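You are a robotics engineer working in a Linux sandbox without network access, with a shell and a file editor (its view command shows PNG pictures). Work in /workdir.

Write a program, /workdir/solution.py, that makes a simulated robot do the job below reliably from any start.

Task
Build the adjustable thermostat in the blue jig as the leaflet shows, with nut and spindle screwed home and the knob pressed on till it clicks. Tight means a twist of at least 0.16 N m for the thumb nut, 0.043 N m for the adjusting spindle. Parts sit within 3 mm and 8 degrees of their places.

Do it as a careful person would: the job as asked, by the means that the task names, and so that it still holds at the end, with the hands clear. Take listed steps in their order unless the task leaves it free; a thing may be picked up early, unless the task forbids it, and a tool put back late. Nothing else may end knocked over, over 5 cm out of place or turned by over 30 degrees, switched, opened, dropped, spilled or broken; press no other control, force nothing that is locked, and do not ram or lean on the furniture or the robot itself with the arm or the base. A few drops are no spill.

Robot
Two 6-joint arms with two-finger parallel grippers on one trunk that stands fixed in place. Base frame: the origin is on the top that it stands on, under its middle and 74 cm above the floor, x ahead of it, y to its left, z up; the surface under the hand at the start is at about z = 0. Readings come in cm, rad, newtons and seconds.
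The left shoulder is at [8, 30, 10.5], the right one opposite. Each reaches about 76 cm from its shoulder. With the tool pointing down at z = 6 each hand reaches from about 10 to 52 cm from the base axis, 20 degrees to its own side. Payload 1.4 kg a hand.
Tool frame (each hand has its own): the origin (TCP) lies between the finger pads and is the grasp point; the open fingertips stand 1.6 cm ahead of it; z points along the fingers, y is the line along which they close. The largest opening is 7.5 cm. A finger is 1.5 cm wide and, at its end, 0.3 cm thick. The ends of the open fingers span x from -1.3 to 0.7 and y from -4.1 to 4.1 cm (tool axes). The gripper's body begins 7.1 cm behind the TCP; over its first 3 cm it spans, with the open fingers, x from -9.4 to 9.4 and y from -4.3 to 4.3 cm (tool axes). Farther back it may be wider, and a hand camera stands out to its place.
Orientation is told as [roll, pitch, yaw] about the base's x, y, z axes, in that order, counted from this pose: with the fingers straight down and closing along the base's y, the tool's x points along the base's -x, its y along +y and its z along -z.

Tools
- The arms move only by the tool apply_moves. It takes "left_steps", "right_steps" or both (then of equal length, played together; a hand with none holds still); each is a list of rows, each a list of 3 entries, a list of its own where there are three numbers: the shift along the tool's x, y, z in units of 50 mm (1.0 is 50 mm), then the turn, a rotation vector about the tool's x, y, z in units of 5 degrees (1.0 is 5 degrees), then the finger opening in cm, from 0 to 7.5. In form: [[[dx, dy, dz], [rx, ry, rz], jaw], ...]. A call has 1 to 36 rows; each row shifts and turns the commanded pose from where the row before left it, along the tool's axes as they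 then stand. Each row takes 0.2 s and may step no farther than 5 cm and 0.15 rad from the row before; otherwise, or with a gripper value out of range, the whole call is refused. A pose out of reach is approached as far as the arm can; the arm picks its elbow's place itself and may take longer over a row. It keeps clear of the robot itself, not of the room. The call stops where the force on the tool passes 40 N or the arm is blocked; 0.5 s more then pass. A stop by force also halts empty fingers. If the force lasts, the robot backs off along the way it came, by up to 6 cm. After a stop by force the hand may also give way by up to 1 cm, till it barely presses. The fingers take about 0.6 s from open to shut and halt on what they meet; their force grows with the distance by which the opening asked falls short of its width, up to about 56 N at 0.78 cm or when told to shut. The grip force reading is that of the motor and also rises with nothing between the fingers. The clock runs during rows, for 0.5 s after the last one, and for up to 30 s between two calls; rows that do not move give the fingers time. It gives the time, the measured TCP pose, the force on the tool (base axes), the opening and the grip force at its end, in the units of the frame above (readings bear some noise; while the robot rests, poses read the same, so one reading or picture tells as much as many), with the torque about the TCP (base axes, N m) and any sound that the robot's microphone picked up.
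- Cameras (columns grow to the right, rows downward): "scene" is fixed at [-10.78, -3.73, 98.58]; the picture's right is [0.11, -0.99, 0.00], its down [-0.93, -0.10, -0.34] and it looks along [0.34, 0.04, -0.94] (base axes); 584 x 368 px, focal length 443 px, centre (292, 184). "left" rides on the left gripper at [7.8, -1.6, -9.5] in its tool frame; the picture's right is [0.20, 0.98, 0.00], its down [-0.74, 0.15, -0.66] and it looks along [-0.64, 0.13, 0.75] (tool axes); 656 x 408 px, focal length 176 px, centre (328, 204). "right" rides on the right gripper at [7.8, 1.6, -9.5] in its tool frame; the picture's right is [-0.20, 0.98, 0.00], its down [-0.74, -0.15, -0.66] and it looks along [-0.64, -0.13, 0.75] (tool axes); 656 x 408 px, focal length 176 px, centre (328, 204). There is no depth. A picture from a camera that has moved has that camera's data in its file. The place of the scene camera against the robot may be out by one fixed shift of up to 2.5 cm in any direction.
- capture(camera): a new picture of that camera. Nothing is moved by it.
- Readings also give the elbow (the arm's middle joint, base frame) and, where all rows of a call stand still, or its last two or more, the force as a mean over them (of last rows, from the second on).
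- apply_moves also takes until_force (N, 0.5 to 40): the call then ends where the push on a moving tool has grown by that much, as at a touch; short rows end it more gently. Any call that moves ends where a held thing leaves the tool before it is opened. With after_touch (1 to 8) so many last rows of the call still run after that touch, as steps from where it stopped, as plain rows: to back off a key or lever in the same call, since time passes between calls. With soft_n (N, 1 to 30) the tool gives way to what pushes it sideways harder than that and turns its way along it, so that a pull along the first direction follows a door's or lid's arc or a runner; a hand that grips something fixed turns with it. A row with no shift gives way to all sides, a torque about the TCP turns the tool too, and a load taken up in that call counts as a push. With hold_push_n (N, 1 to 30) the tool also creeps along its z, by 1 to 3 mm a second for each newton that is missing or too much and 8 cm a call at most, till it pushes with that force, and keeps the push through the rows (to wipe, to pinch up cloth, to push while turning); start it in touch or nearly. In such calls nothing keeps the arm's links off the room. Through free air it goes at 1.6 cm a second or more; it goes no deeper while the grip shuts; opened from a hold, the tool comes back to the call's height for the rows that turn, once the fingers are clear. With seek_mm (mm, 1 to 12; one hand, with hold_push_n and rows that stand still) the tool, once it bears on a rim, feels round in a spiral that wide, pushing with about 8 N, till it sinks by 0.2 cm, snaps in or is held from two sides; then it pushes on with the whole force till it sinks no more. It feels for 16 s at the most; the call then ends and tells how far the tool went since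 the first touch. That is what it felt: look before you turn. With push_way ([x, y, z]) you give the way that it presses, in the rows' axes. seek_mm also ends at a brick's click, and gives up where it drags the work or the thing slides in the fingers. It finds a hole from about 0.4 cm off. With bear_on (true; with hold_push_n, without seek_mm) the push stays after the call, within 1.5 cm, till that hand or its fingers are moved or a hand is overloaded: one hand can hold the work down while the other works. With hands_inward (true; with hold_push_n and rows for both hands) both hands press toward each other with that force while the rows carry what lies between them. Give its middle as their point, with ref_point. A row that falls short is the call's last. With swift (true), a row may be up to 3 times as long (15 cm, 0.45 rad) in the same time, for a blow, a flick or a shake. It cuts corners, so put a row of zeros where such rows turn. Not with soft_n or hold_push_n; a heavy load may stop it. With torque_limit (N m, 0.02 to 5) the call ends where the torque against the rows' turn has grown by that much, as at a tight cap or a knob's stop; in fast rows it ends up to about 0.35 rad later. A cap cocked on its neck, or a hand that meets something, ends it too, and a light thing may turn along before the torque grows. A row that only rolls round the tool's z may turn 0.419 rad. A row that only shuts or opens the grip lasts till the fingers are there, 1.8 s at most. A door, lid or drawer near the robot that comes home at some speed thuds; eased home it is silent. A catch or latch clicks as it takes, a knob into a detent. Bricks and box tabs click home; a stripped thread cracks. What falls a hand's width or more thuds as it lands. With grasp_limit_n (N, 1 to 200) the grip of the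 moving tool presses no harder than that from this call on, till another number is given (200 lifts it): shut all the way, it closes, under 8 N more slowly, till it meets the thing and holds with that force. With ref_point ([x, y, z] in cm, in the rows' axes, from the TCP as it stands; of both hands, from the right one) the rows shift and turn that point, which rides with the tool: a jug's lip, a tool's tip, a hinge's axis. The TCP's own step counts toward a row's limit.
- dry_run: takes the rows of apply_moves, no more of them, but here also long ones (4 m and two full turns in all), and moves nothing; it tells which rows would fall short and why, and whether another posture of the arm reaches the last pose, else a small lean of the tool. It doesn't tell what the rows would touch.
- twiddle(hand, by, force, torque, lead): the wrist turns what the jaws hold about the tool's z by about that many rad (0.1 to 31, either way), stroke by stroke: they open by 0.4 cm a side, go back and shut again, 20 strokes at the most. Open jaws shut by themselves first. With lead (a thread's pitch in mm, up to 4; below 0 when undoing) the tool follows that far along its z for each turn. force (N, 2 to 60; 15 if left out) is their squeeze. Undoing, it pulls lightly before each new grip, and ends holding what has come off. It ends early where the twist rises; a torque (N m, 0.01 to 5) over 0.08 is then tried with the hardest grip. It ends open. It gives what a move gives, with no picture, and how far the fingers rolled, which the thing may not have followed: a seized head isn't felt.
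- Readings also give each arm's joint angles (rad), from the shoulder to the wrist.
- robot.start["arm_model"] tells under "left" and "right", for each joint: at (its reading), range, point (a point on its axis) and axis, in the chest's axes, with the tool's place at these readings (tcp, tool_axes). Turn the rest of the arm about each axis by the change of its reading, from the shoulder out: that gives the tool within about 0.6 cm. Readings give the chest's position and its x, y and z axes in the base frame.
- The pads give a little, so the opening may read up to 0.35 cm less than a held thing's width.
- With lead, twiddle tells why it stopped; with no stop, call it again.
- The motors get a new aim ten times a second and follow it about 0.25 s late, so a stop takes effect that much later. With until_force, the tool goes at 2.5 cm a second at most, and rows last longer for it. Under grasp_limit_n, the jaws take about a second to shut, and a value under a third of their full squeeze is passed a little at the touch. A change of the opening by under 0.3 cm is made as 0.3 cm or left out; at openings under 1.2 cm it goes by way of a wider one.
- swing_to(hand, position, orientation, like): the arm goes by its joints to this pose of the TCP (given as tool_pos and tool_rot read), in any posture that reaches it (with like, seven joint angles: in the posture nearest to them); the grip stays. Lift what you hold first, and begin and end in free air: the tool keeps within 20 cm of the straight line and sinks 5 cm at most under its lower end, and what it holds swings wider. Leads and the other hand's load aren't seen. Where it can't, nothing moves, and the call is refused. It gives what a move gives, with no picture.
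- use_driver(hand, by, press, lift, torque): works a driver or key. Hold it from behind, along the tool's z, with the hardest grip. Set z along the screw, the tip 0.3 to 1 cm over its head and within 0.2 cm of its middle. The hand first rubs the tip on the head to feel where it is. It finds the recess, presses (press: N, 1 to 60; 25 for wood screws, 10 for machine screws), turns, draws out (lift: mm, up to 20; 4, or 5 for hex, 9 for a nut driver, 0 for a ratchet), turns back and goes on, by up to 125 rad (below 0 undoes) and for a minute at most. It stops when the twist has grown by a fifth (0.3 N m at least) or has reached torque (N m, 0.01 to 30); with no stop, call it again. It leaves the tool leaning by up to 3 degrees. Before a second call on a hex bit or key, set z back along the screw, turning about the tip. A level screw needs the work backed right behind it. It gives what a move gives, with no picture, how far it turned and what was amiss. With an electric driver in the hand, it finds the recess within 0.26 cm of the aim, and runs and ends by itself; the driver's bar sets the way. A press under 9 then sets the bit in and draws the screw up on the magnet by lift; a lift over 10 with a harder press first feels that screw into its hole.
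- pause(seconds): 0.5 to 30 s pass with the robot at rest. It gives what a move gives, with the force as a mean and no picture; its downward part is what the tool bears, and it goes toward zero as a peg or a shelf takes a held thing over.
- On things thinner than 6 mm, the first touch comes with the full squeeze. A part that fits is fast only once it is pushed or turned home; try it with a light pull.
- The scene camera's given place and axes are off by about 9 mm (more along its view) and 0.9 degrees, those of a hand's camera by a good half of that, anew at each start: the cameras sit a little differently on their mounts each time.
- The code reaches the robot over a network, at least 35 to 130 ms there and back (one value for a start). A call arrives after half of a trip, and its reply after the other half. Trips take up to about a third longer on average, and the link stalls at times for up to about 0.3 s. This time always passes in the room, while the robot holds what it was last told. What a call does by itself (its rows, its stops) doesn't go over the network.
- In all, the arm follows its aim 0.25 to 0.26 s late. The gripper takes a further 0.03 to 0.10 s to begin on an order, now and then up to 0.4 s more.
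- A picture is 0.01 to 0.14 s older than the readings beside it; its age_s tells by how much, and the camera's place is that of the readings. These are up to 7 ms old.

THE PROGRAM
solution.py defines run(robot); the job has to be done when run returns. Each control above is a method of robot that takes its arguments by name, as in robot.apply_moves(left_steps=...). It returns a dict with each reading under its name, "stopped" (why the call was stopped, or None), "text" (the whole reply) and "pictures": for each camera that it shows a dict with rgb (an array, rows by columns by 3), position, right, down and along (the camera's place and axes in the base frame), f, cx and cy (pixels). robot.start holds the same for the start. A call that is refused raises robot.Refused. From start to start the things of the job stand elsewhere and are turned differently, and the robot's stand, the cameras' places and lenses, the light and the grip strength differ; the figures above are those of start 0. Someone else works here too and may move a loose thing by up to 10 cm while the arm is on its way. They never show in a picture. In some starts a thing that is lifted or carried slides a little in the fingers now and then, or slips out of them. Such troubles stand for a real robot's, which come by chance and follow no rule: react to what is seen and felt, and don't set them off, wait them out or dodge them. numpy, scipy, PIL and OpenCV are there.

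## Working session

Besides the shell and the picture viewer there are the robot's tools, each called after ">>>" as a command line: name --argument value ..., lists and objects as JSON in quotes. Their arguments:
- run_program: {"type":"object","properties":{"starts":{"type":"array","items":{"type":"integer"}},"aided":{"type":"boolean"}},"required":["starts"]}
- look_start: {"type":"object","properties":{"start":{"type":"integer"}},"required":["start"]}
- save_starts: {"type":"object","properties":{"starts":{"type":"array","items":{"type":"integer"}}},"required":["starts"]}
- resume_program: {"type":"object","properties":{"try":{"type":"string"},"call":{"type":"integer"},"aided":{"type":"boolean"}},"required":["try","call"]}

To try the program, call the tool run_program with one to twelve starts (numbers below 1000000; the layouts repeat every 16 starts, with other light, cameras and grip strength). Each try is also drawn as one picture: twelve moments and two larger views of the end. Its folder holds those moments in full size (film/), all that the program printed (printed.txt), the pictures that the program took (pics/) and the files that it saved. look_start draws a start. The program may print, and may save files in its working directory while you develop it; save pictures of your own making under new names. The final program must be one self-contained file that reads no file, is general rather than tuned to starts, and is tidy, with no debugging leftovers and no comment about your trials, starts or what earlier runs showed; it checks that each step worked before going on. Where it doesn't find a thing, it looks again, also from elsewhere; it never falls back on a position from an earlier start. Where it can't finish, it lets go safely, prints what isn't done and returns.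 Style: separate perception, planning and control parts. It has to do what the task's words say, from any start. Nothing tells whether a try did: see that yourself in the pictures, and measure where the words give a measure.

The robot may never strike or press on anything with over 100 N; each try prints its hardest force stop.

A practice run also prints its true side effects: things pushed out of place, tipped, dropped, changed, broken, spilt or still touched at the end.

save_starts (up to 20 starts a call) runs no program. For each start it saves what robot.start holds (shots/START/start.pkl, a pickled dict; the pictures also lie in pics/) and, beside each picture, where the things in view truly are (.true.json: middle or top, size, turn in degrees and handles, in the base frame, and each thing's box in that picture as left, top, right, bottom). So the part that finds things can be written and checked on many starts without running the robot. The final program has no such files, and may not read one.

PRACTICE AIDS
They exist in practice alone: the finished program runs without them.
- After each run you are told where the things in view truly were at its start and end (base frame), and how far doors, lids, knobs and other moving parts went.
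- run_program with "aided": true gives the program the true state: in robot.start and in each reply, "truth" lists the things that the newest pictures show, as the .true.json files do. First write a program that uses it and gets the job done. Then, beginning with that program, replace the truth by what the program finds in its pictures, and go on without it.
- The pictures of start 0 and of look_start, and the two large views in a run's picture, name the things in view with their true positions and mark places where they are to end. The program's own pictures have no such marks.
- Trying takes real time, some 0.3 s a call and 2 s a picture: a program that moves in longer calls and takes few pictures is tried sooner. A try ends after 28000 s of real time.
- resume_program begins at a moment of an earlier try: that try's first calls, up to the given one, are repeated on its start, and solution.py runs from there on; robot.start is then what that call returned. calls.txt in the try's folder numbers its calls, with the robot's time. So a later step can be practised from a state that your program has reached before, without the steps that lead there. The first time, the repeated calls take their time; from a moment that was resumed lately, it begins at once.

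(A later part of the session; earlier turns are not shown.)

View /workdir/runs/053_start104/film.png

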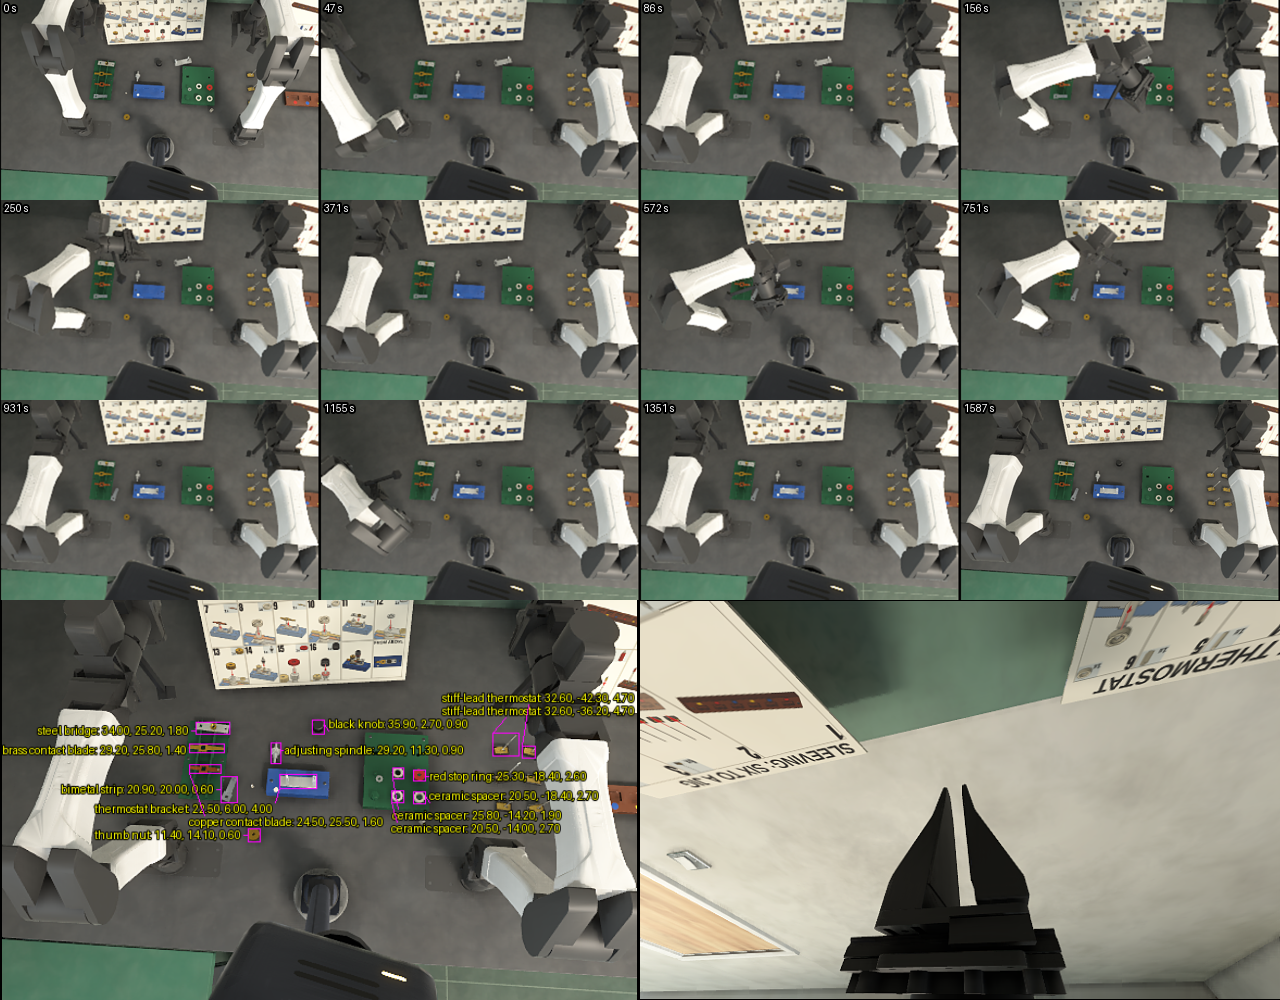

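```bash
cd /workdir && cat src/h_plan.py
```

```text
from g_scene import *
# =============================================================================
# Planning: grips, viewpoints and routes
# =============================================================================

# The pads meet a part at (x, z), with the fingertips reaching past that by the bite.  The hand has one of the
# yaws about the part's axis, any lean about the line between its pads, and the skew about its own axis.
Contact = collections.namedtuple("Contact", "x z bite width yaws skew", defaults=[0.0])
Grip = collections.namedtuple("Grip", "flaw hand width")
Transfer = collections.namedtuple("Transfer", "merit arm hold width goal")

ONE, ALONG, ACROSS = (0.0,), (0.0, np.pi), (np.pi / 2, -np.pi / 2)
QUARTERS = ALONG + ACROSS
CONTACTS = {
    "bracket": [(STUD_X, 2.3, 0.8, 0.49, QUARTERS), (3.3, 2.1, 0.7, 1.2, ALONG), (3.3, 2.1, 0.7, 0.69, ACROSS)],
    "bimetal": [(x, 0.06, 0.38, 1.8, ALONG) for x in (-0.35, 0.3, -0.75, 0.8, -1.0, -1.2)],
    "copper": [(x, 0.06, 0.36, 1.8, ALONG) for x in (-0.5, 0.0, 0.3, 0.6)],
    "brass": [(x, 0.06, 0.36, 1.8, ALONG) for x in (0.15, 0.4, 0.65)],
    "bridge": [(x, 0.1, 0.55, 1.8, ALONG) for x in (2.2, 2.5, 2.8, 3.1, 3.4)],
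    "tube": [(0, 1.55, 0.5, 0.85, ONE)], "pin": [(0, 1.0, 0.33, 0.4, ONE)],
    "spacer": [(0, 0.42, 0.33, 2.21, ONE)], "ring": [(0, 0.25, 0.25, 2.42, ONE)],
    "washer": [(0, 0.09, 0.15, 1.41, ONE)], "nut": [(0, 0.9, 0.45, 2.4, ONE)],
    "knob": [(0, 0.9, 0.6, 2.56, ONE)], "spindle": [(0, 2.5, 0.42, 1.8, ONE)],
}
# Poorer holds, for a part that lies where there is no room for the others.
SPARE_CONTACTS = {
    "bimetal": [(x, 0.06, 0.38, 1.38 - 0.054 * x, ALONG) for x in (1.9, 2.2, 2.5)],
    "copper": [(-2.3, 0.06, 0.4, 0.65, ALONG)], "brass": [(-2.3, 0.06, 0.4, 0.81, ALONG)],
}
# Holds that only serve to shift a part or to turn it over.
ROUGH_CONTACTS = {
    "bimetal": [(CUP_X, 0.06, 0.38, 1.16, ALONG)], "copper": [(3.0, 0.06, 0.36, 0.74, ALONG)],
    "brass": [(3.6, 0.06, 0.36, 0.61, ALONG), (3.1, -0.25, 0.1, 0.4, ALONG)],
    "bridge": [(x, 0.1, 0.4, 1.8, ALONG) for x in (-0.6, 1.0, 4.5, 5.6)],
    "spindle": [(0, 2.5, 0.42, 2.0, ONE, skew) for skew in (0.45, -0.45)],
}
CUP_CONTACTS = {"bimetal": [(CUP_X + 0.1, 0.55, 0.3, 1.3, (np.pi,)), (CUP_X - 0.1, 0.55, 0.3, 1.3, (2.6, 2.9, -2.9, -2.6))]}
# The holds that serve each purpose, and how much poorer they are.
HOLDS = {"fit": [(CONTACTS, 0.0), (SPARE_CONTACTS, 0.8)],
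         "shift": [(CONTACTS, 0.0), (SPARE_CONTACTS, 0.8), (ROUGH_CONTACTS, 0.8)],
         "straighten": [(CUP_CONTACTS, 0.0)]}
SHALLOW_BITES = ((0.25, 0.4), (0.12, 0.8))      # and how much poorer they are
PAD_PLACE = {"nut": 0.0, "spindle": 0.0, "knob": 0.0, "pin": 0.4, "tube": 0.25}      # along the tool's x
LEANS = np.radians(np.arange(-180, 180, 5))
PARKED = np.array([0.0, -0.5, 2.2, 0.05, np.pi / 2, 0.0])
RIGHTING_TILTS = (0.0, 0.15, 0.35, 0.7, 1.15, 1.3, 1.65, 1.85)      # at which a part is let go to topple the rest of the way
PAD_HEEL = -0.74      # along the tool's x, a pad reaches past the finger's outline and may land on a rail
SPARE_GAP = 0.8       # how much wider than a part the fingers open
LEVERS = np.array([45, 45, 35, 25, 20, 12])      # how far the hand goes for each rad of each joint, at the most
ROUTE_MARGIN = 1.5
ARM_MARGIN = 2.5      # how much more room the arms leave each other
STRANGER_HEIGHT = 9.5       # how tall things are taken to be that do not belong to the kit


def raised(poses, height):
    return pose(height * UP) @ poses


def spins_of(name):
    """The turns about its axis that leave a part as it was."""
    count = 24 if name in ROUND else 4 if name == "tube" else 1
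    return np.array([pose(rotation=angle) for angle in np.arange(count) * 2 * np.pi / count])


def finger_room(points, gap):
    """How near points in the tool frame come to the fingers."""
    return min(shape.distance(points - [0, side * gap / 2, 0], 1.0).min(initial=1.0)
               for shape, side in zip(FINGERS, (1, -1)))


def in_sight(solids, eye, points):
    """Which of the points none of the solids hides from the eye."""
    return first_hits(solids, eye, unit(points - eye))[0] > np.linalg.norm(points - eye, axis=1) - 0.12


def clearances(gaps, points):
    """What is left of the gaps at points of a hand, which needs more room the farther from its tips."""
    return gaps - 0.06 * (TIP - points[:, 2])


def levelling(where):
    """How a part stands to the table, whatever its place and yaw: the row of its pose that gives heights."""
    return tuple(np.round(where[2], 2))


def hand_on(name, contact, rotation, bite, slope):
    """The hand's pose in the part's frame; a hand whose x slopes up or down holds with its pads' low corner."""
    corner = TIP_FAR + 0.25 if slope > 0 else TIP_NEAR - 0.32
    on_pad = np.interp(abs(slope) * (name != "spindle"), (0.05, 0.25), (PAD_PLACE.get(name, 0.12), corner))
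    return pose((contact.x, 0, contact.z), rotation) @ pose((-on_pad, 0, bite - TIP))


@functools.cache
def grips_between(name, start, goal, purpose):
    """Grips that keep the hand off the table with the part at both levellings, best first."""
    rows, options, grips = np.swapaxes([start, goal] @ spins_of(name), 0, 1), [], []
    for table, flaw in HOLDS[purpose]:
        for contact in (Contact(*entry) for entry in table.get(name, [])):
            for yaw, lean in itertools.product(contact.yaws, LEANS):
                rotation = turn(yaw * UP) @ turn((0, lean, 0)) @ TOOL_DOWN @ turn(contact.skew * UP)
                steepest = rows[[0, 1], (rows[..., :3] @ rotation[:, 2]).argmin(1)]
                tilt = np.arccos(np.clip(-steepest[:, :3] @ rotation[:, 2], -1, 1)).max()
                options.append((tilt, flaw, contact, rotation, steepest))
    least = min(option[0] for option in options)
    for tilt, flaw, contact, rotation, steepest in options:
        bites = [(contact.bite, 0.0)] + [entry for entry in SHALLOW_BITES if entry[0] < contact.bite - 0.1]
        for bite, poorer in bites * int(tilt < min(least + 0.54, 1.4)):
            hand = hand_on(name, contact, rotation, bite, steepest[0, :3] @ rotation[:, 0])
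            points = hand_points(round(contact.width + SPARE_GAP, 1))
            heights = steepest[:, :3] @ carry(hand, points).T + steepest[:, 3:]
            if clearances(heights, points).min() > -0.11:
                if finger_room(carry(inverse(hand), SHAPES[name].edges[:, :3]), contact.width + 0.1) > 0:
                    grips.append(Grip(0.8 * (tilt - least) + flaw + poorer, hand, contact.width))
    return sorted(grips, key=lambda grip: grip.flaw)


@functools.cache
def releases_for(name):
    """Tilted poses on and just over the table, and the tilt that the part surely topples to from each."""
    shape, releases = SHAPES[name], []
    axes = [(0, 1, 0)] if name in (*ROUND, "tube") else [(0, 1, 0), (0, -1, 0), (1, 0, 0), (-1, 0, 0)]
    for tilt, axis in itertools.product(RIGHTING_TILTS, np.array(axes)):
        end = pose(rotation=(tilt + 0.1) * axis)
        for _ in range(4):
            end = draped(shape, end, [])
        releases += [(raised(grounded(shape, pose(rotation=tilt * axis)), drop), tilt_of(end)) for drop in (0.0, 0.5, 1.0)]
    return releases


class Planner:
    """Finds postures and routes that keep the arms clear of the table, its things and each other."""

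    def __init__(self, scene):
        self.scene, self.random = scene, np.random.default_rng(1)
        self.whim = 0.0      # how far chance sways the choice of a grip, so that one that failed is not kept to
        self.stances = {}

    # ---- room ----

    def _gaps(self, points, things, within):
        """Each point's distance from the table and the things, up to a limit."""
        flat = points.reshape(-1, 3)
        beside, above = at_cells(self.scene.to_strangers, flat), flat[:, 2] - STRANGER_HEIGHT
        gaps = np.minimum(np.minimum(flat[:, 2], within), np.hypot(beside, np.maximum(above, 0)) - 0.5)
        tree = cKDTree(flat, balanced_tree=False, compact_nodes=False)
        for thing in things:
            near = tree.query_ball_point(thing.middle, thing.shape.radius + within)
            if near:
                gaps[near] = np.minimum(gaps[near], thing.shape.distance(carry(inverse(thing.world), flat[near]), within))
        return gaps.reshape(points.shape[:-1])

    def _arm_room(self, arm, postures, company=None):
        """The room around the arm's links, with the other arm as it is or in each posture of `company`."""
        balls, other = arm.balls(postures), self.scene.rig.other(arm)
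        hand, links = slice(len(HAND_BALLS) + 1), slice(len(HAND_BALLS), OWN_BASE.start)

        def apart(first, first_radii, second, second_radii):
            distance = np.linalg.norm(first[..., :, None, :] - second[..., None, :, :], axis=-1)
            return (distance - first_radii[:, None] - second_radii).min((-1, -2))
        between = [apart(balls, BALL_RADII + ARM_MARGIN, other.balls(q), BALL_RADII) for q in company or [other.q]]
        return np.min([(self._gaps(balls[..., links, :], self.scene.leaflets, 8.0) - BALL_RADII[links]).min(-1),
                       (np.linalg.norm(balls[..., :2], axis=-1) - BALL_RADII).min(-1) - 4.0,
                       apart(balls[..., hand, :], BALL_RADII[hand], balls[..., OWN_BASE, :], BALL_RADII[OWN_BASE]),
                       *between], axis=0)

    def _things(self, but=None):
        held = [arm.load for arm in self.scene.rig.arms]
        return [thing for thing in self.scene.things + self.scene.leaflets if but not in thing.chain() and thing not in held]

    def room(self, arm, postures):
        """The room around the arm, its hand and its load in each posture."""
        points = hand_points(np.ceil(arm.gap * 2) / 2)[::2]
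        if arm.load:
            points = np.vstack([points, carry(arm.load.local, arm.load.shape.edges[::12, :3])])
        gaps = self._gaps(carry_all(arm.hand_pose(postures), points), self._things(), 2 * ROUTE_MARGIN)
        return np.minimum(gaps.min(-1), self._arm_room(arm, postures))

    def _hand_room(self, hand, width, things):
        """The room around a hand at work, shut and open; parts of it that are far from the tips need more."""
        gaps = (round(width, 1), round(width + SPARE_GAP, 1))
        points = np.vstack([hand_points(gap) for gap in gaps])
        outer = clearances(self._gaps(carry(hand, points), things, 2.0), points).min()
        near = [carry(inverse(hand) @ thing.world, thing.shape.edges[::2, :3]) for thing in things
                if np.linalg.norm(thing.middle - hand[:3, 3]) < thing.shape.radius + 7]
        return min(outer, *(finger_room(np.vstack(near), gap) for gap in gaps)) if near else outer

    # ---- grips ----

    @staticmethod
    def _is_allowed(arm, hand):
        """Whether the robot lets the hand work there, with some play towards the arm's own foot."""
        nearer = pose(0.8 * unit((arm.foot.place - hand[:3, 3]) * [1, 1, 0]) - 0.4 * UP) @ hand
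        return arm.may_take(arm.posture(nearer)[0])

    def _best_stance(self, arm, grip, part, places, rise):
        hands, things, best = places @ grip.hand, self._things(part), None
        postures, margins = arm.posture(np.array([hands, raised(hands, rise)]))
        steep = hands[:, 2, 2] < hands[:, 2, 2].min() + 0.015
        usable = np.flatnonzero((margins.min(0) > 0.045) & steep)
        if not len(usable):
            return None
        room = self._arm_room(arm, postures, [PARKED]).min(0)
        ease = np.minimum(margins.min(0), 0.3) - 0.04 * np.abs(postures[0, :, 5]) + 0.08 * np.minimum(room - 4.0, 0)
        ease -= self.whim * self.random.random(len(ease))
        for k in sorted(usable, key=lambda k: -ease[k]):
            if room[k] < -2.5 or (best and ease[k] + 0.8 < best[0] + 0.02):
                continue
            touching, hovering = (self._hand_room(raised(hands[k], lift), grip.width, things) for lift in (0.0, 0.5))
            sights = carry(places[k], part.shape.edges[::8, :3])
            seen = in_sight(things, carry(hands[k], arm.camera.local[:3, 3]) - 3.0 * UP, sights).mean()
            merit = ease[k] + 1.5 * min(touching, 0.2) + min(hovering, 0.5) - 1.5 * (1 - seen)
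            if part.name in PLATES:
                heels = carry(hands[k], [(PAD_HEEL, side * grip.width / 2, TIP) for side in (1, -1)])
                merit += 2.0 * min(self._gaps(heels, [self.scene.fixtures["rack"]], 1.0).min() - 0.15, 0)
            if touching > -0.11 and hovering > 0.12 and (best is None or merit > best[0]):
                if room[k] > 5.5 or self._is_allowed(arm, hands[k]):
                    best = (merit, places[k])
        return best

    def _stance(self, arm, grip, part, where, rise):
        """The best spin of the part at this pose to work at with this grip, as (merit, pose), or None."""
        key = (arm.side, grip.hand.tobytes(), where.tobytes())
        if key not in self.stances:
            self.stances[key] = self._best_stance(arm, grip, part, where @ spins_of(part.name), rise)
        return self.stances[key]

    def _transfer(self, part, start, goal, rise, purpose="fit"):
        """The best way to take the part from its start to the goal in one grip, or None."""
        grips, best = grips_between(part.name, levelling(start), levelling(goal), purpose), None
        for grip, arm in itertools.product(grips, self.scene.rig.arms):
            if best and 2.2 - grip.flaw < best.merit:
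                break
            pick = self._stance(arm, grip, part, start, 2.0)
            place = pick and self._stance(arm, grip, part, goal, rise)
            if place and (best is None or pick[0] + place[0] - grip.flaw > best.merit):
                spin = inverse(start) @ pick[1]
                best = Transfer(pick[0] + place[0] - grip.flaw, arm, spin @ grip.hand, grip.width, place[1] @ inverse(spin))
        return best

    def free_spots(self, part, rest, near):
        """Poses of the part on the open table, resting like this, roughly in the order of their distance from a point."""
        rest = pose(-carry(rest, part.shape.middle) * [1, 1, 0]) @ rest
        taken = footprint([*self._things(part), self.scene.trunk]) | (self.scene.to_strangers < 3)
        cells = CELLS[~grown(taken, part.shape.radius + 2.5) & (CELLS[..., 0] > 10) & (CELLS[..., 0] < 45)]
        order = np.argsort(np.linalg.norm(cells - near[:2], axis=1) * self.random.uniform(1, 4, len(cells)))
        return (pose((*cell, 0), self.random.uniform(-np.pi, np.pi)) @ rest for cell in cells[order[:40]])

    def _righting(self, part, start, near):
        """A transfer to the table that leaves the part nearer to upright once it has toppled, or None."""
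        for rest, end_tilt in releases_for(part.name):
            if end_tilt < tilt_of(start) - 0.7 and grips_between(part.name, levelling(start), levelling(rest), "shift"):
                options = (self._transfer(part, start, spot, 2.0, "shift") for spot in self.free_spots(part, rest, near))
                options = list(itertools.islice(filter(None, options), 3))
                if options:
                    return max(options, key=lambda way: way.merit)
        return None

    def move_for(self, part, goal, rise):
        """The next transfer that brings the part on towards the goal, or None, and whether it ends there.

        If one grip will not do, the part is first righted, or shifted to a spot from which it goes on."""
        self.stances, near, options = {}, (2 * goal[:3, 3] + part.place) / 3, []
        attitude = attitude_of(part.name, part.world)
        tumbled = attitude in TUMBLES.get(part.name, [])
        way = self._transfer(part, part.world, goal, rise)
        if way:
            return way, True
        way = self._righting(part, part.world, near) if tumbled else None
        if way:
            return way, False
        for spot in self.free_spots(part, stencil(part.name, attitude).rest, near):
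            first = self._transfer(part, part.world, spot, 2.0, "shift")
            second = first and (self._transfer(part, spot, goal, rise) or tumbled and self._righting(part, spot, near))
            if second:
                options.append((first.merit + 2 * second.merit, first))
            if len(options) > 2:
                break
        return max(options, key=lambda option: option[0])[1] if options else None, False

    def pinch(self, part, where):
        """The best hold that brings a part in line with this pose by shutting on it, or None."""
        self.stances = {}
        return self._transfer(part, where, where, 4.0, "straighten")

    def stroke(self, hand):
        """The arm that can best roll round this upright hand's axis, and the hand's turns in a clockwise stroke."""
        options = []
        for arm in self.scene.rig.arms:
            outward = hand[:2, 3] - arm.foot.place[:2]
            angles = yaw_of(hand @ pose(rotation=TOOL_DOWN)) - np.arctan2(*outward[::-1]) + np.linspace(-1.9, 1.9, 17)
            turns = np.array([pose(rotation=angle) for angle in angles])
            margins = arm.posture(np.array([hand @ turns, raised(hand @ turns, 1.0)]))[1].min(0)
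            options.append((np.minimum(margins, 0.3).sum() - 10 * (margins.min() < 0.04), arm, turns))
        return max(options, key=lambda option: option[0])[1:]

    # ---- viewpoints ----

    def viewpoint(self, arm, sights, distances, elevations, merit=None, company=()):
        """A route to a posture from which the arm's camera sees these points well, or None.

        `company` are poses that the other hand is going to take meanwhile."""
        count, uniform, target, other = 12000, self.random.uniform, sights.mean(0), self.scene.rig.other(arm)
        azimuth, elevation = uniform(-np.pi, np.pi, count), uniform(*elevations, count)
        towards = np.c_[np.cos(elevation) * np.cos(azimuth), np.cos(elevation) * np.sin(azimuth), np.sin(elevation)]
        eyes = target + towards * uniform(*distances, count)[:, None]
        leans = Rotation.from_rotvec(self.random.normal(0, 0.45, (count, 3)) * [1, 1, 0]).as_matrix()
        cameras = np.tile(np.eye(4), (count, 1, 1))
        cameras[:, :3, :3] = leans @ turns_about(UP, uniform(-np.pi, np.pi, count)) @ TOOL_DOWN @ arm.camera.local[:3, :3]
        cameras[:, :3, 3] = eyes
        x, y, depth = np.einsum("na,nab->bn", target - eyes, cameras[:, :3, :3])
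        hands = cameras @ inverse(arm.camera.local)
        postures, margins = arm.posture(hands)
        in_front = (hands[:, 0, 3] > 2.0) & (np.abs(postures[:, 0]) < 1.9)
        framed = (np.abs(x) < 1.2 * depth) & (np.abs(y) < 0.75 * depth)
        past_hand = (y < -0.4 * depth) | (np.abs(x) > (0.75 + 0.04 * arm.gap) * depth + 0.55 * y)
        usable = np.flatnonzero(in_front & framed & past_hand & (margins > 0.06))
        worth = -0.05 * np.linalg.norm(eyes - target, axis=1) - 0.03 * depth - 0.08 * np.abs(postures - arm.q).max(1)
        worth = worth + (merit(towards) if merit else 0)
        theirs = [other.q] + [other.posture(hand)[0] for hand in company]
        usable = usable[self._arm_room(arm, postures[usable], theirs) > ROUTE_MARGIN]
        usable = usable[np.argsort(-worth[usable])[:400]]
        usable = usable[self.room(arm, postures[usable]) > ROUTE_MARGIN][:60] if len(usable) else usable
        standing = self._things() + [self.scene.trunk, *other.links, other.foot]
        moments = [standing + other.solids_at(hand) for hand in company or [other.hand.world]]
        for k in usable:
            local, own = carry(inverse(cameras[k]), sights), arm.solids_at(hands[k])
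            shown = (np.abs(local[:, :2]) < [1.6, 1.0] * local[:, 2:]).all(1) & in_sight(own, eyes[k], sights)
            worth[k] += 3.0 * np.mean([shown & in_sight(solids, eyes[k], sights) for solids in moments])
        for k in usable[np.argsort(-worth[usable])[:8]]:
            if "no clear posture" not in arm.objection(postures[k:k + 1]):
                route = self.route(arm, postures[k], 15)
                if route:
                    return route
        return None

    # ---- routes ----

    def _is_clear(self, arm, stations, margin):
        postures = np.vstack([np.linspace(a, b, int(np.abs(b - a) @ LEVERS / 2.0) + 2) for a, b in zip(stations, stations[1:])])
        tips = arm.hand_pose(postures)[:, :3, 3]
        room, needed = self.room(arm, postures), margin
        for end in (0, -1):
            spare = min(0.7 * room[end], room[end] - 0.1) - 0.3 * (ROUTE_MARGIN - margin)
            needed = np.minimum(needed, spare + 0.1 * margin * np.linalg.norm(tips - tips[end], axis=1))
        ease = arm.kinematics.margin(postures)
        if (room < needed).any() or ease.min() < min(ease[0], ease[-1], 0.03) - 0.01:
            return False
        return not arm.objection(postures[np.linspace(1, len(postures) - 1, 24).astype(int)])

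    def route(self, arm, goal, tries=150, margin=ROUTE_MARGIN):
        """Postures that lead the arm to the goal posture: straight, over the top, or by a random way."""
        start, back, limits = arm.q, -SHOULDER, arm.kinematics.range
        ways = [[start + back * lift] * (lift > 0) + [goal + back * sink] * (sink > 0)
                for lift, sink in itertools.product((0, 0.12, 0.25, 0.45), repeat=2)]
        ways.sort(key=lambda way: np.linalg.norm(np.diff([start, *way, goal], axis=0), axis=1).sum())
        for size in np.linspace(0.15, 0.7, tries):
            lift, sink = self.random.choice((0.1, 0.25), 2)
            between = (start + goal) / 2 + back * 0.4 + self.random.normal(0, size, 6)
            ways.append([start + back * lift, np.clip(between, limits[:, 0] + 0.15, limits[:, 1] - 0.15), goal + back * sink])
        for way in ways:
            route = [*(np.clip(q, limits[:, 0] + 0.05, limits[:, 1] - 0.05) for q in way), goal]
            if self._is_clear(arm, [start, *route], margin):
                return route
        return None

    def way_out(self, arm):
        """A nearby posture with more room, which the arm reaches without coming nearer to anything; or None."""
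        steps = self.random.normal(0, 0.07, (120, 1, 6)) * [1, 1, 1, 1.5, 1.5, 1]
        postures = arm.q + steps * np.array([0.0, 0.3, 0.65, 1.0])[:, None]
        room = np.minimum(self.room(arm, postures), 20 * arm.kinematics.margin(postures))
        for k in np.argsort(-room[:, -1])[:15]:
            if room[k].min() > room[k, 0] - 0.1 and not arm.objection(postures[k, 1:]):
                return postures[k, -1]
        return None
```

```bash
cd /workdir && grep -n "left the tool\|held thing" runs/053_start104/calls.txt | head -3; WH="(320,240)" N=5 ./py strip.py v/s104.png runs/053_start104 20.9 20.0 0.6 380 1490 4 30
```

```text
51 [423, 428, 436, 969, 998, 1053, 1132, 1190, 1235, 1292, 1347, 1404, 1445]
```

View /workdir/v/s104.png

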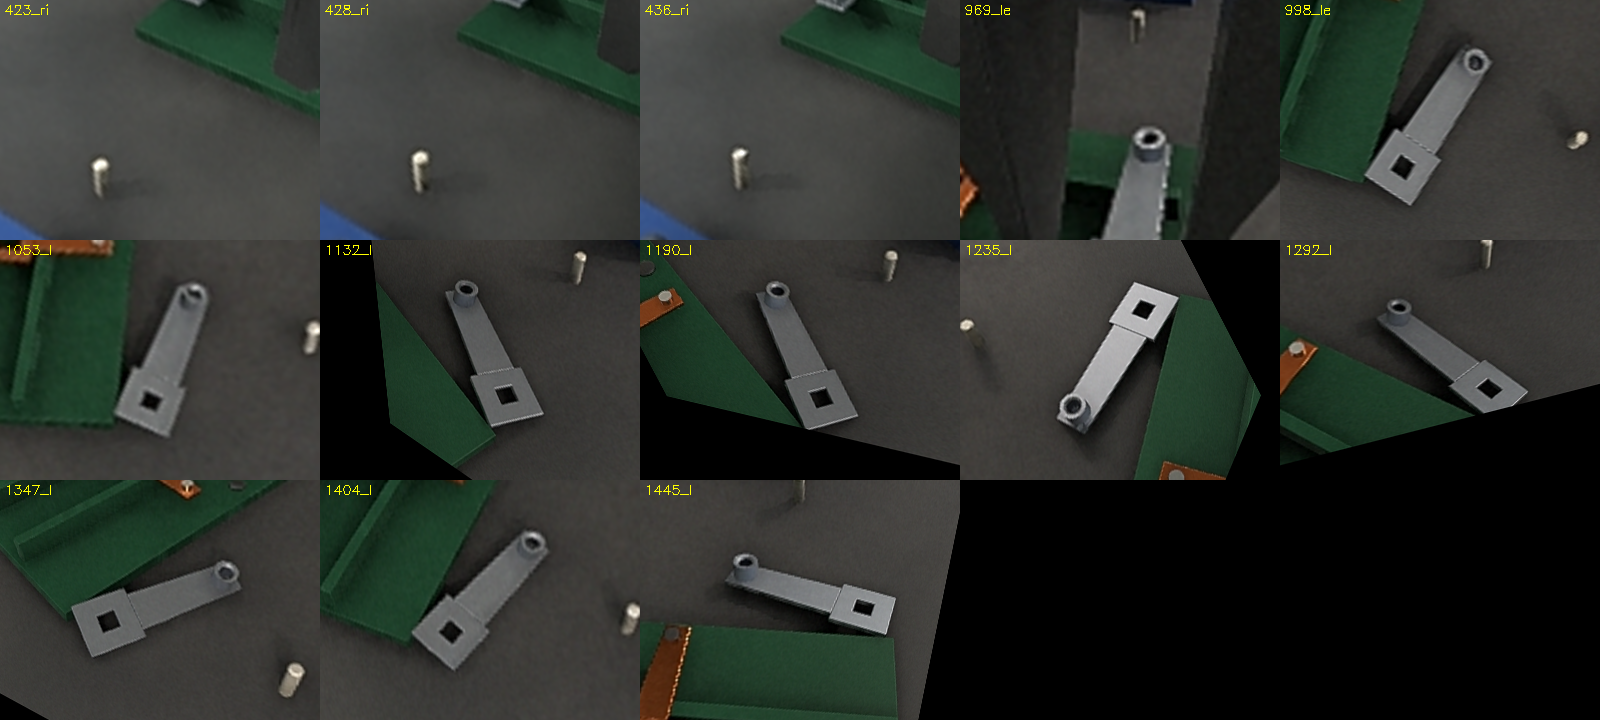

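```bash
cd /workdir && cat src/b_models.py && sed -n 1,219p src/g_scene.py
```

```text
from a_geometry import *
# =============================================================================
# Geometry: the kit and the hand
# =============================================================================
# The fixtures' x runs to the robot's right, their y away from it.  A part's z
# is its axis in the finished thermostat, and its x points from stud to post.

PLATE = 0.12          # thickness of the three blades
SPACER = 0.62         # height of a ceramic spacer
JIG_FLOOR = 1.9       # height of the pocket's floor
STUD_X, STUD_TOP, PAD_TOP, POST_TOP = -2.1, 4.2, 0.5, 2.76
CUP_X, CUP_TOP, BUSH_X, BUSH_TOP = 4.1, 0.7, 2.8, 0.7
BOARD_TOP, PEG_SEAT, RAIL_TOP, RACK_FLOOR = 1.6, 2.4, 1.4, 0.48
BOARD_PEGS = ((-4.4, -6.0), (0.0, -6.0), (4.4, -6.0), (-4.4, -1.2), (4.4, -1.2))
SPINDLE_HOLE = (4.4, 3.6)
TIP, TIP_NEAR, TIP_FAR = 1.6, 0.74, -0.37      # the finger's end, in the tool frame


def screws(x, y, z):
    return [disc(side * x, y, 0.345, z, z + 0.04, "screw") for side in (1, -1)]


def peg(x, y, seat, spigot):
    return [disc(x, y, seat, BOARD_TOP, PEG_SEAT, "green"), disc(x, y, spigot, PEG_SEAT, 2.66, "green")]


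def blade(paint, hole, arm, tail=None):
    pieces = [square(0, 0, 0.9, 0, PLATE, paint, [square(0, 0, hole, 0, PLATE)]), taper(0.9, *arm, 0, PLATE, paint)]
    return pieces + ([taper(-3.0, -0.9, tail, tail, 0, PLATE, paint)] if tail else [])


def annulus(paint, radius, bore, height):
    return [disc(0, 0, radius, 0, height, paint, [disc(0, 0, bore, 0, height)])]


def finger(side):
    """One finger; y counts from its pad.  Sections are (z, near x, far x, inner y, outer y)."""
    sections = ((TIP, TIP_NEAR, TIP_FAR, 0.0, 0.28), (-1.1, 0.75, -2.78, 0.067, 0.75),
                (-5.47, 0.75, -6.0, 0.356, 2.57), (-6.1, 0.75, -7.7, 0.42, 2.58))
    rings = [[(near, side * inner, z), (far, side * inner, z), (far, side * outer, z), (near, side * outer, z)]
             for z, near, far, inner, outer in sections]
    faces = [(0, 1, 2, 3), (4, 5, 6, 7), (0, 1, 5, 4), (1, 2, 6, 5), (2, 3, 7, 6), (3, 0, 4, 7)]
    return Shape([Hull(a + b, faces, "hand") for a, b in zip(rings, rings[1:])], 0.15)


SHAPES = {name: Shape(pieces, step) for name, step, pieces in (
    ("jig", 0.12, [block(-6.3, 6.3, -2.6, 2.6, 0, 2.19, "blue", [block(-3.765, 3.765, -1.16, 1.16, JIG_FLOOR, 2.19)]),
                   disc(-4.3, -1.9, 0.49, 2.19, 2.21, "white"), *screws(5.41, 0, 2.19)]),
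    ("board", 0.15, [block(-6.6, 6.6, -8.2, 8.2, 0, BOARD_TOP, "green",
                           [square(-4.4, 3.6, 0.475, 0.6, BOARD_TOP), disc(*SPINDLE_HOLE, 0.345, 0.6, BOARD_TOP),
                            disc(0, -1.1, 0.26, 0.9, BOARD_TOP)]),
                     *(piece for place in BOARD_PEGS[:3] for piece in peg(*place, 0.845, 0.565)),
                     *peg(*BOARD_PEGS[3], 0.5, 0.23), *peg(*BOARD_PEGS[4], 0.7, 0.25), *screws(5.6, 7.22, BOARD_TOP)]),
    ("rack", 0.15, [block(-4.4, 4.4, -8.8, 8.8, 0, RACK_FLOOR, "green"), *screws(3.6, 0, RACK_FLOOR),
                    *(block(x - 0.2, x + 0.2, -8.6, 8.6, RACK_FLOOR, RAIL_TOP - 0.02, "green") for x in (-1.5, 1.5))]),
    ("bracket", 0.08, [block(-3.7, 3.7, -1.1, 1.1, 0, 0.29, "steel"), block(-3.2, 0.58, -1.0, 1.0, 0.29, PAD_TOP, "steel"),
                       square(STUD_X, 0, 0.245, PAD_TOP, 2.9, "steel"), disc(STUD_X, 0, 0.25, 2.9, 4.02, "steel"),
                       disc(STUD_X, 0, 0.25, 4.02, STUD_TOP - 0.03, "steel", top=0.15),
                       block(2.96, 3.65, -0.6, 0.6, 0.29, POST_TOP, "steel"), disc(3.3, 0, 0.2, POST_TOP, 3.29, "steel"),
                       disc(3.3, 0, 0.2, 3.29, 3.44, "steel", top=0.11)]),
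    ("bimetal", 0.08, blade("zinc", 0.3, (4.6, 0.65, 0.55))
     + [disc(CUP_X, 0, 0.4, PLATE, CUP_TOP, "zinc", [disc(CUP_X, 0, 0.28, 0.2, CUP_TOP)])]),
    ("copper", 0.08, blade("copper", 0.473, (3.5, 0.455, 0.352), 0.325) + [disc(3.1, 0, 0.2, PLATE, 0.39, "steel")]),
    ("brass", 0.08, blade("brass", 0.473, (4.4, 0.455, 0.26), 0.405) + [disc(3.1, 0, 0.2, -0.27, 0, "steel")]),
    ("bridge", 0.08, [block(-1.0, 6.0, -0.9, 0.9, 0, 0.19, "steel",
                            [square(0, 0, 0.3, 0, 0.19), disc(5.4, 0, 0.25, 0, 0.19), disc(BUSH_X, 0, 0.33, 0, 0.19)]),
                      disc(BUSH_X, 0, 0.65, 0.19, BUSH_TOP, "brass", [disc(BUSH_X, 0, 0.41, 0.19, BUSH_TOP)])]),
    ("spacer", 0.08, annulus("white", 1.105, 0.665, SPACER)),
    ("washer", 0.06, annulus("steel", 0.705, 0.32, 0.17)),
    ("ring", 0.08, annulus("red", 1.21, 0.39, 0.42)),
    ("nut", 0.08, [disc(0, 0, 0.6, 0, 0.3, "brass", [disc(0, 0, 0.3, 0, 0.3)]),
                   disc(0, 0, 1.19, 0.3, 1.19, "brass", [disc(0, 0, 0.3, 0.3, 1.19)])]),
    ("pin", 0.05, [disc(0, 0, 0.198, 0, 1.27, "white")]),
    ("tube", 0.06, [square(0, 0, 0.425, 0, 2.08, "white", [square(0, 0, 0.286, 0, 2.08)])]),
    ("knob", 0.08, [disc(0, 0, 1.28, 0, 1.4, "black", [disc(0, 0, 0.39, 0, 1.4)]),
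                    disc(0, 0, 1.28, 1.4, 1.7, "table", top=1.06)]),      # its top shines like the table
    ("spindle", 0.08, [disc(0, 0, 0.28, 0, 1.0, "steel"), disc(0, 0, 0.5, 1.0, 2.0, "steel"),
                       disc(0, 0, 0.9, 2.0, 3.0, "steel"), disc(0, 0, 0.3, 3.0, 4.5, "steel"),
                       disc(0, 0, 0.3, 4.5, 4.68, "steel", top=0.15)]),
    ("palm", 2.0, [block(-9.6, 1.0, -6.3, 6.3, -7.6, -6.1, "hand"), block(-9.4, 0.4, -4.7, 4.7, -10.2, -7.6, "hand"),
                   disc(-4.5, 0, 3.3, -20.0, -10.2, "hand")]),
    ("stalk", 1.5, [block(6.9, 9.9, -3.0, 3.0, -12.0, -8.8, "hand"), block(-1.0, 6.9, -2.0, 2.0, -16.0, -10.5, "hand")]),
    ("leaflet", 3.0, [Hull([(x, y, z) for x in (-21.5, 21.5) for y, z in ((0, 0), (13.0, 27.0), (20.0, 0))],
                           [(0, 1, 2), (3, 4, 5), (0, 1, 4, 3), (1, 2, 5, 4), (2, 0, 3, 5)], "white")]),
    ("link", 3.0, [disc(0, 0, 4.2, -3.0, 30.0, "hand")]),
    ("foot", 3.0, [block(-5.0, 6.0, -5.5, 5.5, 0, 14.0, "hand")]),
    ("trunk", 3.0, [disc(0, 0, 5.0, 0, 4.5, "hand"), disc(0, 0, 4.0, 4.5, 60.0, "hand")]),
)}
FINGERS = (finger(1), finger(-1))
ROUND = ("spacer", "washer", "ring", "nut", "pin", "knob", "spindle")
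BLADES = ("bimetal", "copper", "brass")
PLATES = (*BLADES, "bridge")
REVERSIBLE = ("spacer", "washer", "ring", "pin", "tube")
ATTITUDES = {"upright": (0, 0, 0), "lying": (0, np.pi / 2, 0), "flipped": (np.pi, 0, 0),
             "left": (-np.pi / 2, 0, 0), "right": (np.pi / 2, 0, 0)}
# The round mark (x and radius) that tells one face of a part from the other.
MARKS = {"nut": (0, 0.6), "knob": (0, 0.39), "copper": (3.1, 0.2), "brass": (3.1, 0.2), "bimetal": (CUP_X, 0.4),
         "bridge": (BUSH_X, 0.65)}
# How else a part may lie after a fall.
TUMBLES = {"bracket": ["left", "right"], "nut": ["flipped", "lying"], "knob": ["flipped", "lying"], "pin": ["lying"],
           "tube": ["lying"], **{name: ["flipped"] for name in PLATES}}
from f_arm import *
from d_find import *
# =============================================================================
# Perception: the scene
# =============================================================================

SLIDE = np.array([0.4, 0.02, 0.3, 0.06, 0.18, 0.03])      # how a part may slide and turn between the pads


class Scene:
    """Everything that is known to be on the table, kept up to date from pictures."""

    def __init__(self, robot):
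        self.belief = Belief()
        self.rig = Rig(robot, self.belief)
        self.fixtures, self.parts, self.leaflets = {}, [], []
        self.strangers = np.zeros(CELLS.shape[:2], bool)
        self.to_strangers = np.zeros(CELLS.shape[:2])      # till it has been seen, anything may stand anywhere
        self.trunk = Frame(np.eye(4), None, SHAPES["trunk"])

    @property
    def things(self):
        return [*self.fixtures.values(), *self.parts]

    @property
    def robot_solids(self):
        return [self.trunk] + [solid for arm in self.rig.arms for solid in arm.solids]

    def add_part(self, name, where, level=True):
        part = Frame(where, None, SHAPES[name], name)
        self.parts.append(part)
        self.rest(part, where, 0.2, 0.07)
        if not level:
            self.belief.widen(part, spread((0, 0, 0.15), (0.06, 0.06, 0)), np.eye(3))
        elif name in PLATES:
            self.belief.widen(part, spread((0, 0, 0.03), (0.02, 0.02, 0)))
        return part

    def rest(self, part, where, shift, angle, parent=None):
        """Notes that the part lies level there, give or take so much sideways and about the vertical."""
        part.put(where, parent)
        spun = part.name in ROUND and abs(where[2, 2]) > 0.98
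        self.belief.reset(part, spread((shift, shift, 0.015), (0.004, 0.004, 1e-4 if spun else angle)), np.eye(3))

    # ---- following things ----

    def _fit(self, views, things, **options):
        sightings = []
        for view in views:
            back = inverse(view.camera.world)
            near = [thing for thing in things for middle in [carry(back, thing.middle)]
                    if middle[2] > -thing.shape.radius and np.linalg.norm(middle) < 20 + 4 * thing.shape.radius]
            sightings.append((view, near or things[:3]))
        robot = self.robot_solids if not views[0].solids else []
        return Fit(self.belief, sightings, self.things + self.leaflets + robot, **options)

    def _fit_hands(self, views, things):
        """Fits the views to things at rest; a hand whose view does not match gets a second try with more doubt."""
        before, fixtures = self.belief.snapshot(), list(self.fixtures.values())
        fit = self._fit(views, things)
        astray = [contour.view.camera.parent for contour in fit.contours
                  for found, count in [contour.tally(fixtures)] if count > 50 and found < 0.65 * count]
        if astray:
            first = self.belief.snapshot()
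            self.belief.restore(before)
            for hand in astray:
                self.belief.widen(hand, spread(0.4, 0.02))
            second = self._fit(views, things)
            if second.match(*fixtures) > fit.match(*fixtures) + 0.08:
                return second
            self.belief.restore(first)
        return fit

    def relocate(self, part, views, fit, pivot, doubt, lead=40):
        """Moves the part to where it shows plainly better than in this fit, within a doubt about a pivot."""
        best, need = self.belief.snapshot(), fit.evidence(part) + lead
        for where in fit.rivals(part, pivot, doubt):
            part.put(where, part.parent)
            self.belief.reset(part, spread(0.03, 0.015))
            trial = self._fit(views, [part], only=[part])
            if trial.evidence(part) > need and trial.match(part, faint=True) > 0.66:
                best, need, fit = self.belief.snapshot(), trial.evidence(part), trial
        self.belief.restore(best)
        return fit

    def fit(self, views, wary=False):
        """Brings the belief in line with these views of the present moment: first the hands, then their loads.

        A load is suspected of having slid if it matches badly, or if one is `wary`."""
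        loads = {arm.load: arm for arm in self.rig.arms if arm.load}
        fit = self._fit_hands(views, [thing for thing in self.things if thing not in loads])
        for part, arm in loads.items():
            held = self._fit(views, [part])
            if held.seen(part, faint=True) > 40 and (wary or held.match(part, faint=True) < 0.6):
                held = self.relocate(part, views, held, arm.hand.world @ pose((0.12, 0, TIP - 0.3)), SLIDE)
            fit.contours += held.contours
        return fit

    def look(self, *arms, wary=False):
        return self.fit([arm.view() for arm in arms], wary)

    @staticmethod
    def shown(fit, part):
        return fit.match(part) / CLARITY.get(part.name, 1.0)

    def fit_fingers(self, arm):
        """Finds how the camera sits on its hand from the fingers' outline; tells whether that has worked."""
        view, before = arm.view(), self.belief.snapshot()
        offsets = np.random.default_rng(0).multivariate_normal(np.zeros(6), self.belief.of(arm.camera), 12)
        for offset in (np.zeros(6), *offsets):
            arm.camera.nudge(offset)
            if Fit(self.belief, [(view, arm.fingers)], arm.body).match(*arm.fingers) > 0.75:
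                return True
            self.belief.restore(before)
        return False

    # ---- finding things ----

    def keep_view(self, arm):
        """A frozen view whose camera stays in the belief, so that it can be fitted later."""
        view = arm.view().freeze(self.robot_solids)
        self.belief.reset(view.camera, spread(0.0, 0.0))
        self.belief.mix(view.camera, 0.0, arm.hand, twist_rates(arm.camera.local))
        self.belief.mix(view.camera, 1.0, arm.camera, np.eye(6))
        return view

    def frozen_views(self, *arms):
        views = [arm.view() for arm in arms]
        self.fit(views)
        return [view.freeze(self.robot_solids) for view in views]

    def still(self, arm):
        return Still(*self.frozen_views(arm), [*self.fixtures.values(), *self.leaflets])

    def measure(self, part, where, views):
        """Fits the part afresh to frozen views, starting from this pose."""
        self.rest(part, where, 0.04, 0.04, part.parent)
        lean = 0.06 if part.name == "pin" else 0.02
        self.belief.widen(part, spread((0, 0, 0.05), (lean, lean, 0)))
        return self._fit(views, [part])

    def find_swing(self, strip, views):
        """Fits a strip that may have swung about its hole to frozen views."""
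        before = self.belief.snapshot()

        def evidence(angle):
            self.belief.restore(before)
            return self.measure(strip, strip.world @ pose(rotation=angle), views).evidence(strip)
        evidence(max(np.arange(-8, 9) * 0.035, key=evidence))

    def find_scenery(self, views, least_match):
        """Finds the fixtures and the leaflets in kept views; the arms' faults come out with them."""
        fixtures = {name: Frame(np.eye(4), None, SHAPES[name], name) for name in LEVELS}
        for fixture in fixtures.values():
            self.belief.reset(fixture, spread((2, 2, 1e-3), (1e-4, 1e-4, 0.05)))
        before = self.belief.snapshot()
        for _ in range(4):
            found = find_fixtures([Still(view) for view in views])
            if len(found) < len(fixtures):
                break
            self.belief.covariance = before[0].copy()
            for name, where in found.items():
                fixtures[name].put(where)
            fit = Fit(self.belief, [(view, list(fixtures.values())) for view in views])
            if min(fit.match(fixture) for fixture in fixtures.values()) > least_match:
                self.fixtures, self.leaflets = fixtures, find_leaflets([Still(view) for view in views])
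                return True
        self.belief.restore(before)
        return False

    def identify(self, stills, name, area, least_score, fallen):
        """Adds the part where the stills show it best; gives it, or None, and places that need a closer look."""
        for still in stills:
            still.blot_out(self.parts)
        props = self.things if fallen else []
        places = resting_places(area, list(self.fixtures.values()), SHAPES[name], props)
        guesses = [guess._replace(score=guess.score - 0.1 * at_cells(self.strangers, guess.where[:3, 3]))
                   for guess in guess_part(stills, name, places, self.things + self.leaflets, props)]
        guesses.sort(key=lambda guess: -guess.score)
        if not guesses or guesses[0].score < least_score:
            return None, [guess.where for guess in guesses[:2] if guess.score > POSSIBLE]
        best = guesses[0]
        rivals = [guess.where for guess in guesses[1:3] if guess.score > best.score - 0.12
                  and (name != "spacer" or np.linalg.norm(twist_between(guess.where, best.where)[:3]) < 2)]
        sure = best.score > SURE and not rivals and not fallen
        return self.add_part(name, best.where, best.level), [] if sure else [best.where, *rivals]

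    def _keep_if_shown(self, part, where, views, bearer, least_match):
        """Gives the part if its edges show near this pose; if not, it is taken off the list."""
        fit = self.measure(part, where, views)
        if fit.match(part, faint=True) < least_match or fit.seen(part, faint=True) < 50:
            self.parts.remove(part)
            return None
        self.rest(part, part.world, 0.04, 0.02, bearer)
        return part

    def find_lying(self, views, name, poses, bearer):
        """Adds the part at the one of these poses at which its edges show best in frozen views; gives it, or None."""
        part = self.add_part(name, poses[len(poses) // 2])
        support = sum(contour.support(part, poses) for contour in self.measure(part, part.world, views).contours)
        best = max(poses[np.argsort(-support)[:15]], key=lambda where: self.measure(part, where, views).match(part, faint=True))
        return self._keep_if_shown(part, best, views, bearer, 0.5)

    def find_hanging(self, views, name, seat, span, bearer, least_match):
        """The same for a part that lies on its seat or hangs cocked up to so far over it."""
        part, leans = self.add_part(name, seat), np.arange(-2, 3) * 0.3
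        doubt = np.array([0.1, 0.1, span / 2, 0.13, 0.13, 0.25 * (name not in ROUND)])
        likely = [seat] + [seat @ pose(span / 2 * UP, (a, b, 0)) for a in leans for b in leans]
        for _ in range(2):
            likely += [where for start in likely for where in self.measure(part, start, views).rivals(part, start, doubt)
                       for x, y, z in [where[:3, 3] - seat[:3, 3]] if np.hypot(x, y) < 0.22 and z > -0.15]
            likely = sorted(likely, key=lambda where: -self.measure(part, where, views).evidence(part))[:3]
        return self._keep_if_shown(part, likely[0], views, bearer, least_match)

    def note_strangers(self, stills):
        for still in stills:
            still.blot_out(self.parts)
        self.strangers = find_strangers(stills, self.things + self.leaflets)
        self.to_strangers = distances_to(self.strangers)
```

```bash
cd /workdir && grep -l "move_for" t*.py | xargs ls -lt | head -4; f=$(grep -l "move_for" t*.py | xargs ls -t | head -1); cat $f; grep -n "def draped" -A32 src/*.py | cut -d- -f3- | cut -c1-170; grep -n "def attitude_of" -A8 src/*.py | cut -c1-190;  grep -n "def rise_between" -A6 src/*.py | cut -c1-190
```

```text
-rw-r--r-- 1 agent agent 1514 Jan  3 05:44 t_edges.py
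-rw-r--r-- 1 agent agent 1333 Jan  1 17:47 t45.py
import sys; sys.path.insert(0,'/workdir')
from harness import *
def mkjob(scene):
    job=Job.__new__(Job); job.scene=scene; job.stack=[p for p in scene.parts if p.parent is not None]; job.stack.sort(key=lambda p:[s.name for s in STEPS].index(p.name)); job.planner=Planner(scene); job.rig=scene.rig
    return job
Planner._is_allowed=staticmethod(lambda a,h:True)
def one(f):
    d=load(f); scene,views=d[:2]; edges='edges' in f
    if edges and d[4]: scene.parts.remove(d[4])
    job=mkjob(scene)
    if len(job.stack)>=15: return ''
    step=STEPS[len(job.stack)]; seat=job.on_guide(step,step.seat); t=time.time()
    part=scene.find_hanging(views[-3:],step.name,seat,max(step.clear-step.seat-.5,.5),job.bearer(step),0)
    if not part: return f"{f.split('start')[1][:11]} {step.name} hidden"
    fit=scene._fit(views[-3:],[part],only=[part])
    out=f"{f.split('start')[1][:11]} {step.name} {time.time()-t:.0f}s {fit.match(part,faint=True):.2f}/{fit.seen(part,faint=True)} {V(twist_between(seat,part.world)*MM)}"
    if edges and job.is_askew(part,step) and fit.match(part,faint=True)>.68:
        t=time.time(); way,direct=job.planner.move_for(part,job.on_guide(step, step.release), max(step.clear, STUD_TOP) + 1.0 - step.release)
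        out+=f' {time.time()-t:.0f}s '+('NOWAY' if not way else f'{direct} {way.merit:.1f} {way.arm.side} {(part.world@way.hold)[:3,2]}')
    return out
if __name__=='__main__':
    import multiprocessing as mp
    for l in mp.Pool(2).imap(one,sys.argv[1:]): print(l,flush=True)
src/d_find.py:194:def draped(shape, where, things):
    """The pose in which a part that is laid there comes to rest on the table and the things."""
    for freedom in (0.3, 0.2, 0.1, 0.03, 0.0):
        points, middle = carry(where, shape.edges[::2, :3]), carry(where, shape.edges[:, :3].mean(0))
        rises = np.c_[np.ones(len(points)), np.cross(points - middle, UP)[:, :2]]
        lift, *tilt = linprog([1, 0, 0], -rises, points[:, 2] - heights_under(points, things),
                              bounds=[(None, None)] + 2 * [(-freedom, freedom)]).x
        where = pose(middle + lift * UP, (*tilt, 0)) @ pose(-middle) @ where
    return where


class Stencil:
    """Points on a part at rest over the origin and around it, the way they face, and the part's tints."""
    INNER = 24

    def __init__(self, name, attitude):
        shape, step, random = SHAPES[name], 0.05, np.random.default_rng(0)
        rest = pose(rotation=ATTITUDES[attitude])
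        rest = rest if attitude == "upright" else draped(shape, rest, [])
        corners = carry(rest, shape.edges[:, :3])
        low, high = corners.min(0), corners.max(0)
        places = np.stack(np.meshgrid(*(np.arange(low[k] - 1, high[k] + 1, step) for k in (0, 1))), -1)
        eye = np.array([0, 0, 500.0])
        rays = unit(at_level(places, 0.0).reshape(-1, 3) - eye)
        distance, _, piece = first_hits([Frame(rest, None, shape)], eye, rays)
        solid = np.isfinite(distance).reshape(places.shape[:2])
        depth, gap = (cv2.distanceTransform(np.uint8(mask), cv2.DIST_L2, 5).ravel() * step for mask in (solid, ~solid))
        inner = np.r_[depth.argmax(), random.choice(np.flatnonzero(depth > min(0.1, 0.6 * depth.max())), self.INNER - 1)]
        outer = random.choice(np.flatnonzero((gap > 0.35) & (gap < 0.6)), 20)
        tops = eye + rays[inner] * distance[inner, None]
        origin = np.r_[tops[0, :2], 0.0]
        self.rest, self.probes = pose(-origin) @ rest, 1
        self.points = np.vstack([tops, at_level(places.reshape(-1, 2)[outer], np.median(tops[:, 2]))]) - origin
src/d_find.py:177:def attitude_of(name, where):
src/d_find.py-178-    """The attitude that is nearest to this pose."""
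src/d_find.py-179-    return max(attitudes_of(name, True), key=lambda attitude: turn(ATTITUDES[attitude])[2] @ where[2, :3])
src/d_find.py-180-
src/d_find.py-181-
src/d_find.py-182-def heights_under(points, things):
src/d_find.py-183-    """How high the table or the things reach at these points, seen from above."""
src/d_find.py-184-    eye = np.r_[points[:, :2].mean(0), 1000.0]
src/d_find.py-185-    rays = unit(points - eye)
src/d_find.py:323:def rise_between(shape, first, second):
src/d_find.py-324-    """How much higher or lower a part's corners are at one pose than at the other, at most."""
src/d_find.py-325-    return np.abs((first - second)[2] @ np.c_[shape.edges[::4, :3], np.ones(len(shape.edges[::4]))].T).max()
src/d_find.py-326-
src/d_find.py-327-
src/d_find.py-328-def settled(guess, shape, props):
src/d_find.py-329-    """The guess, laid flat if it all but lies on the table; else it counts less the more it floats or is sunk in."""
```

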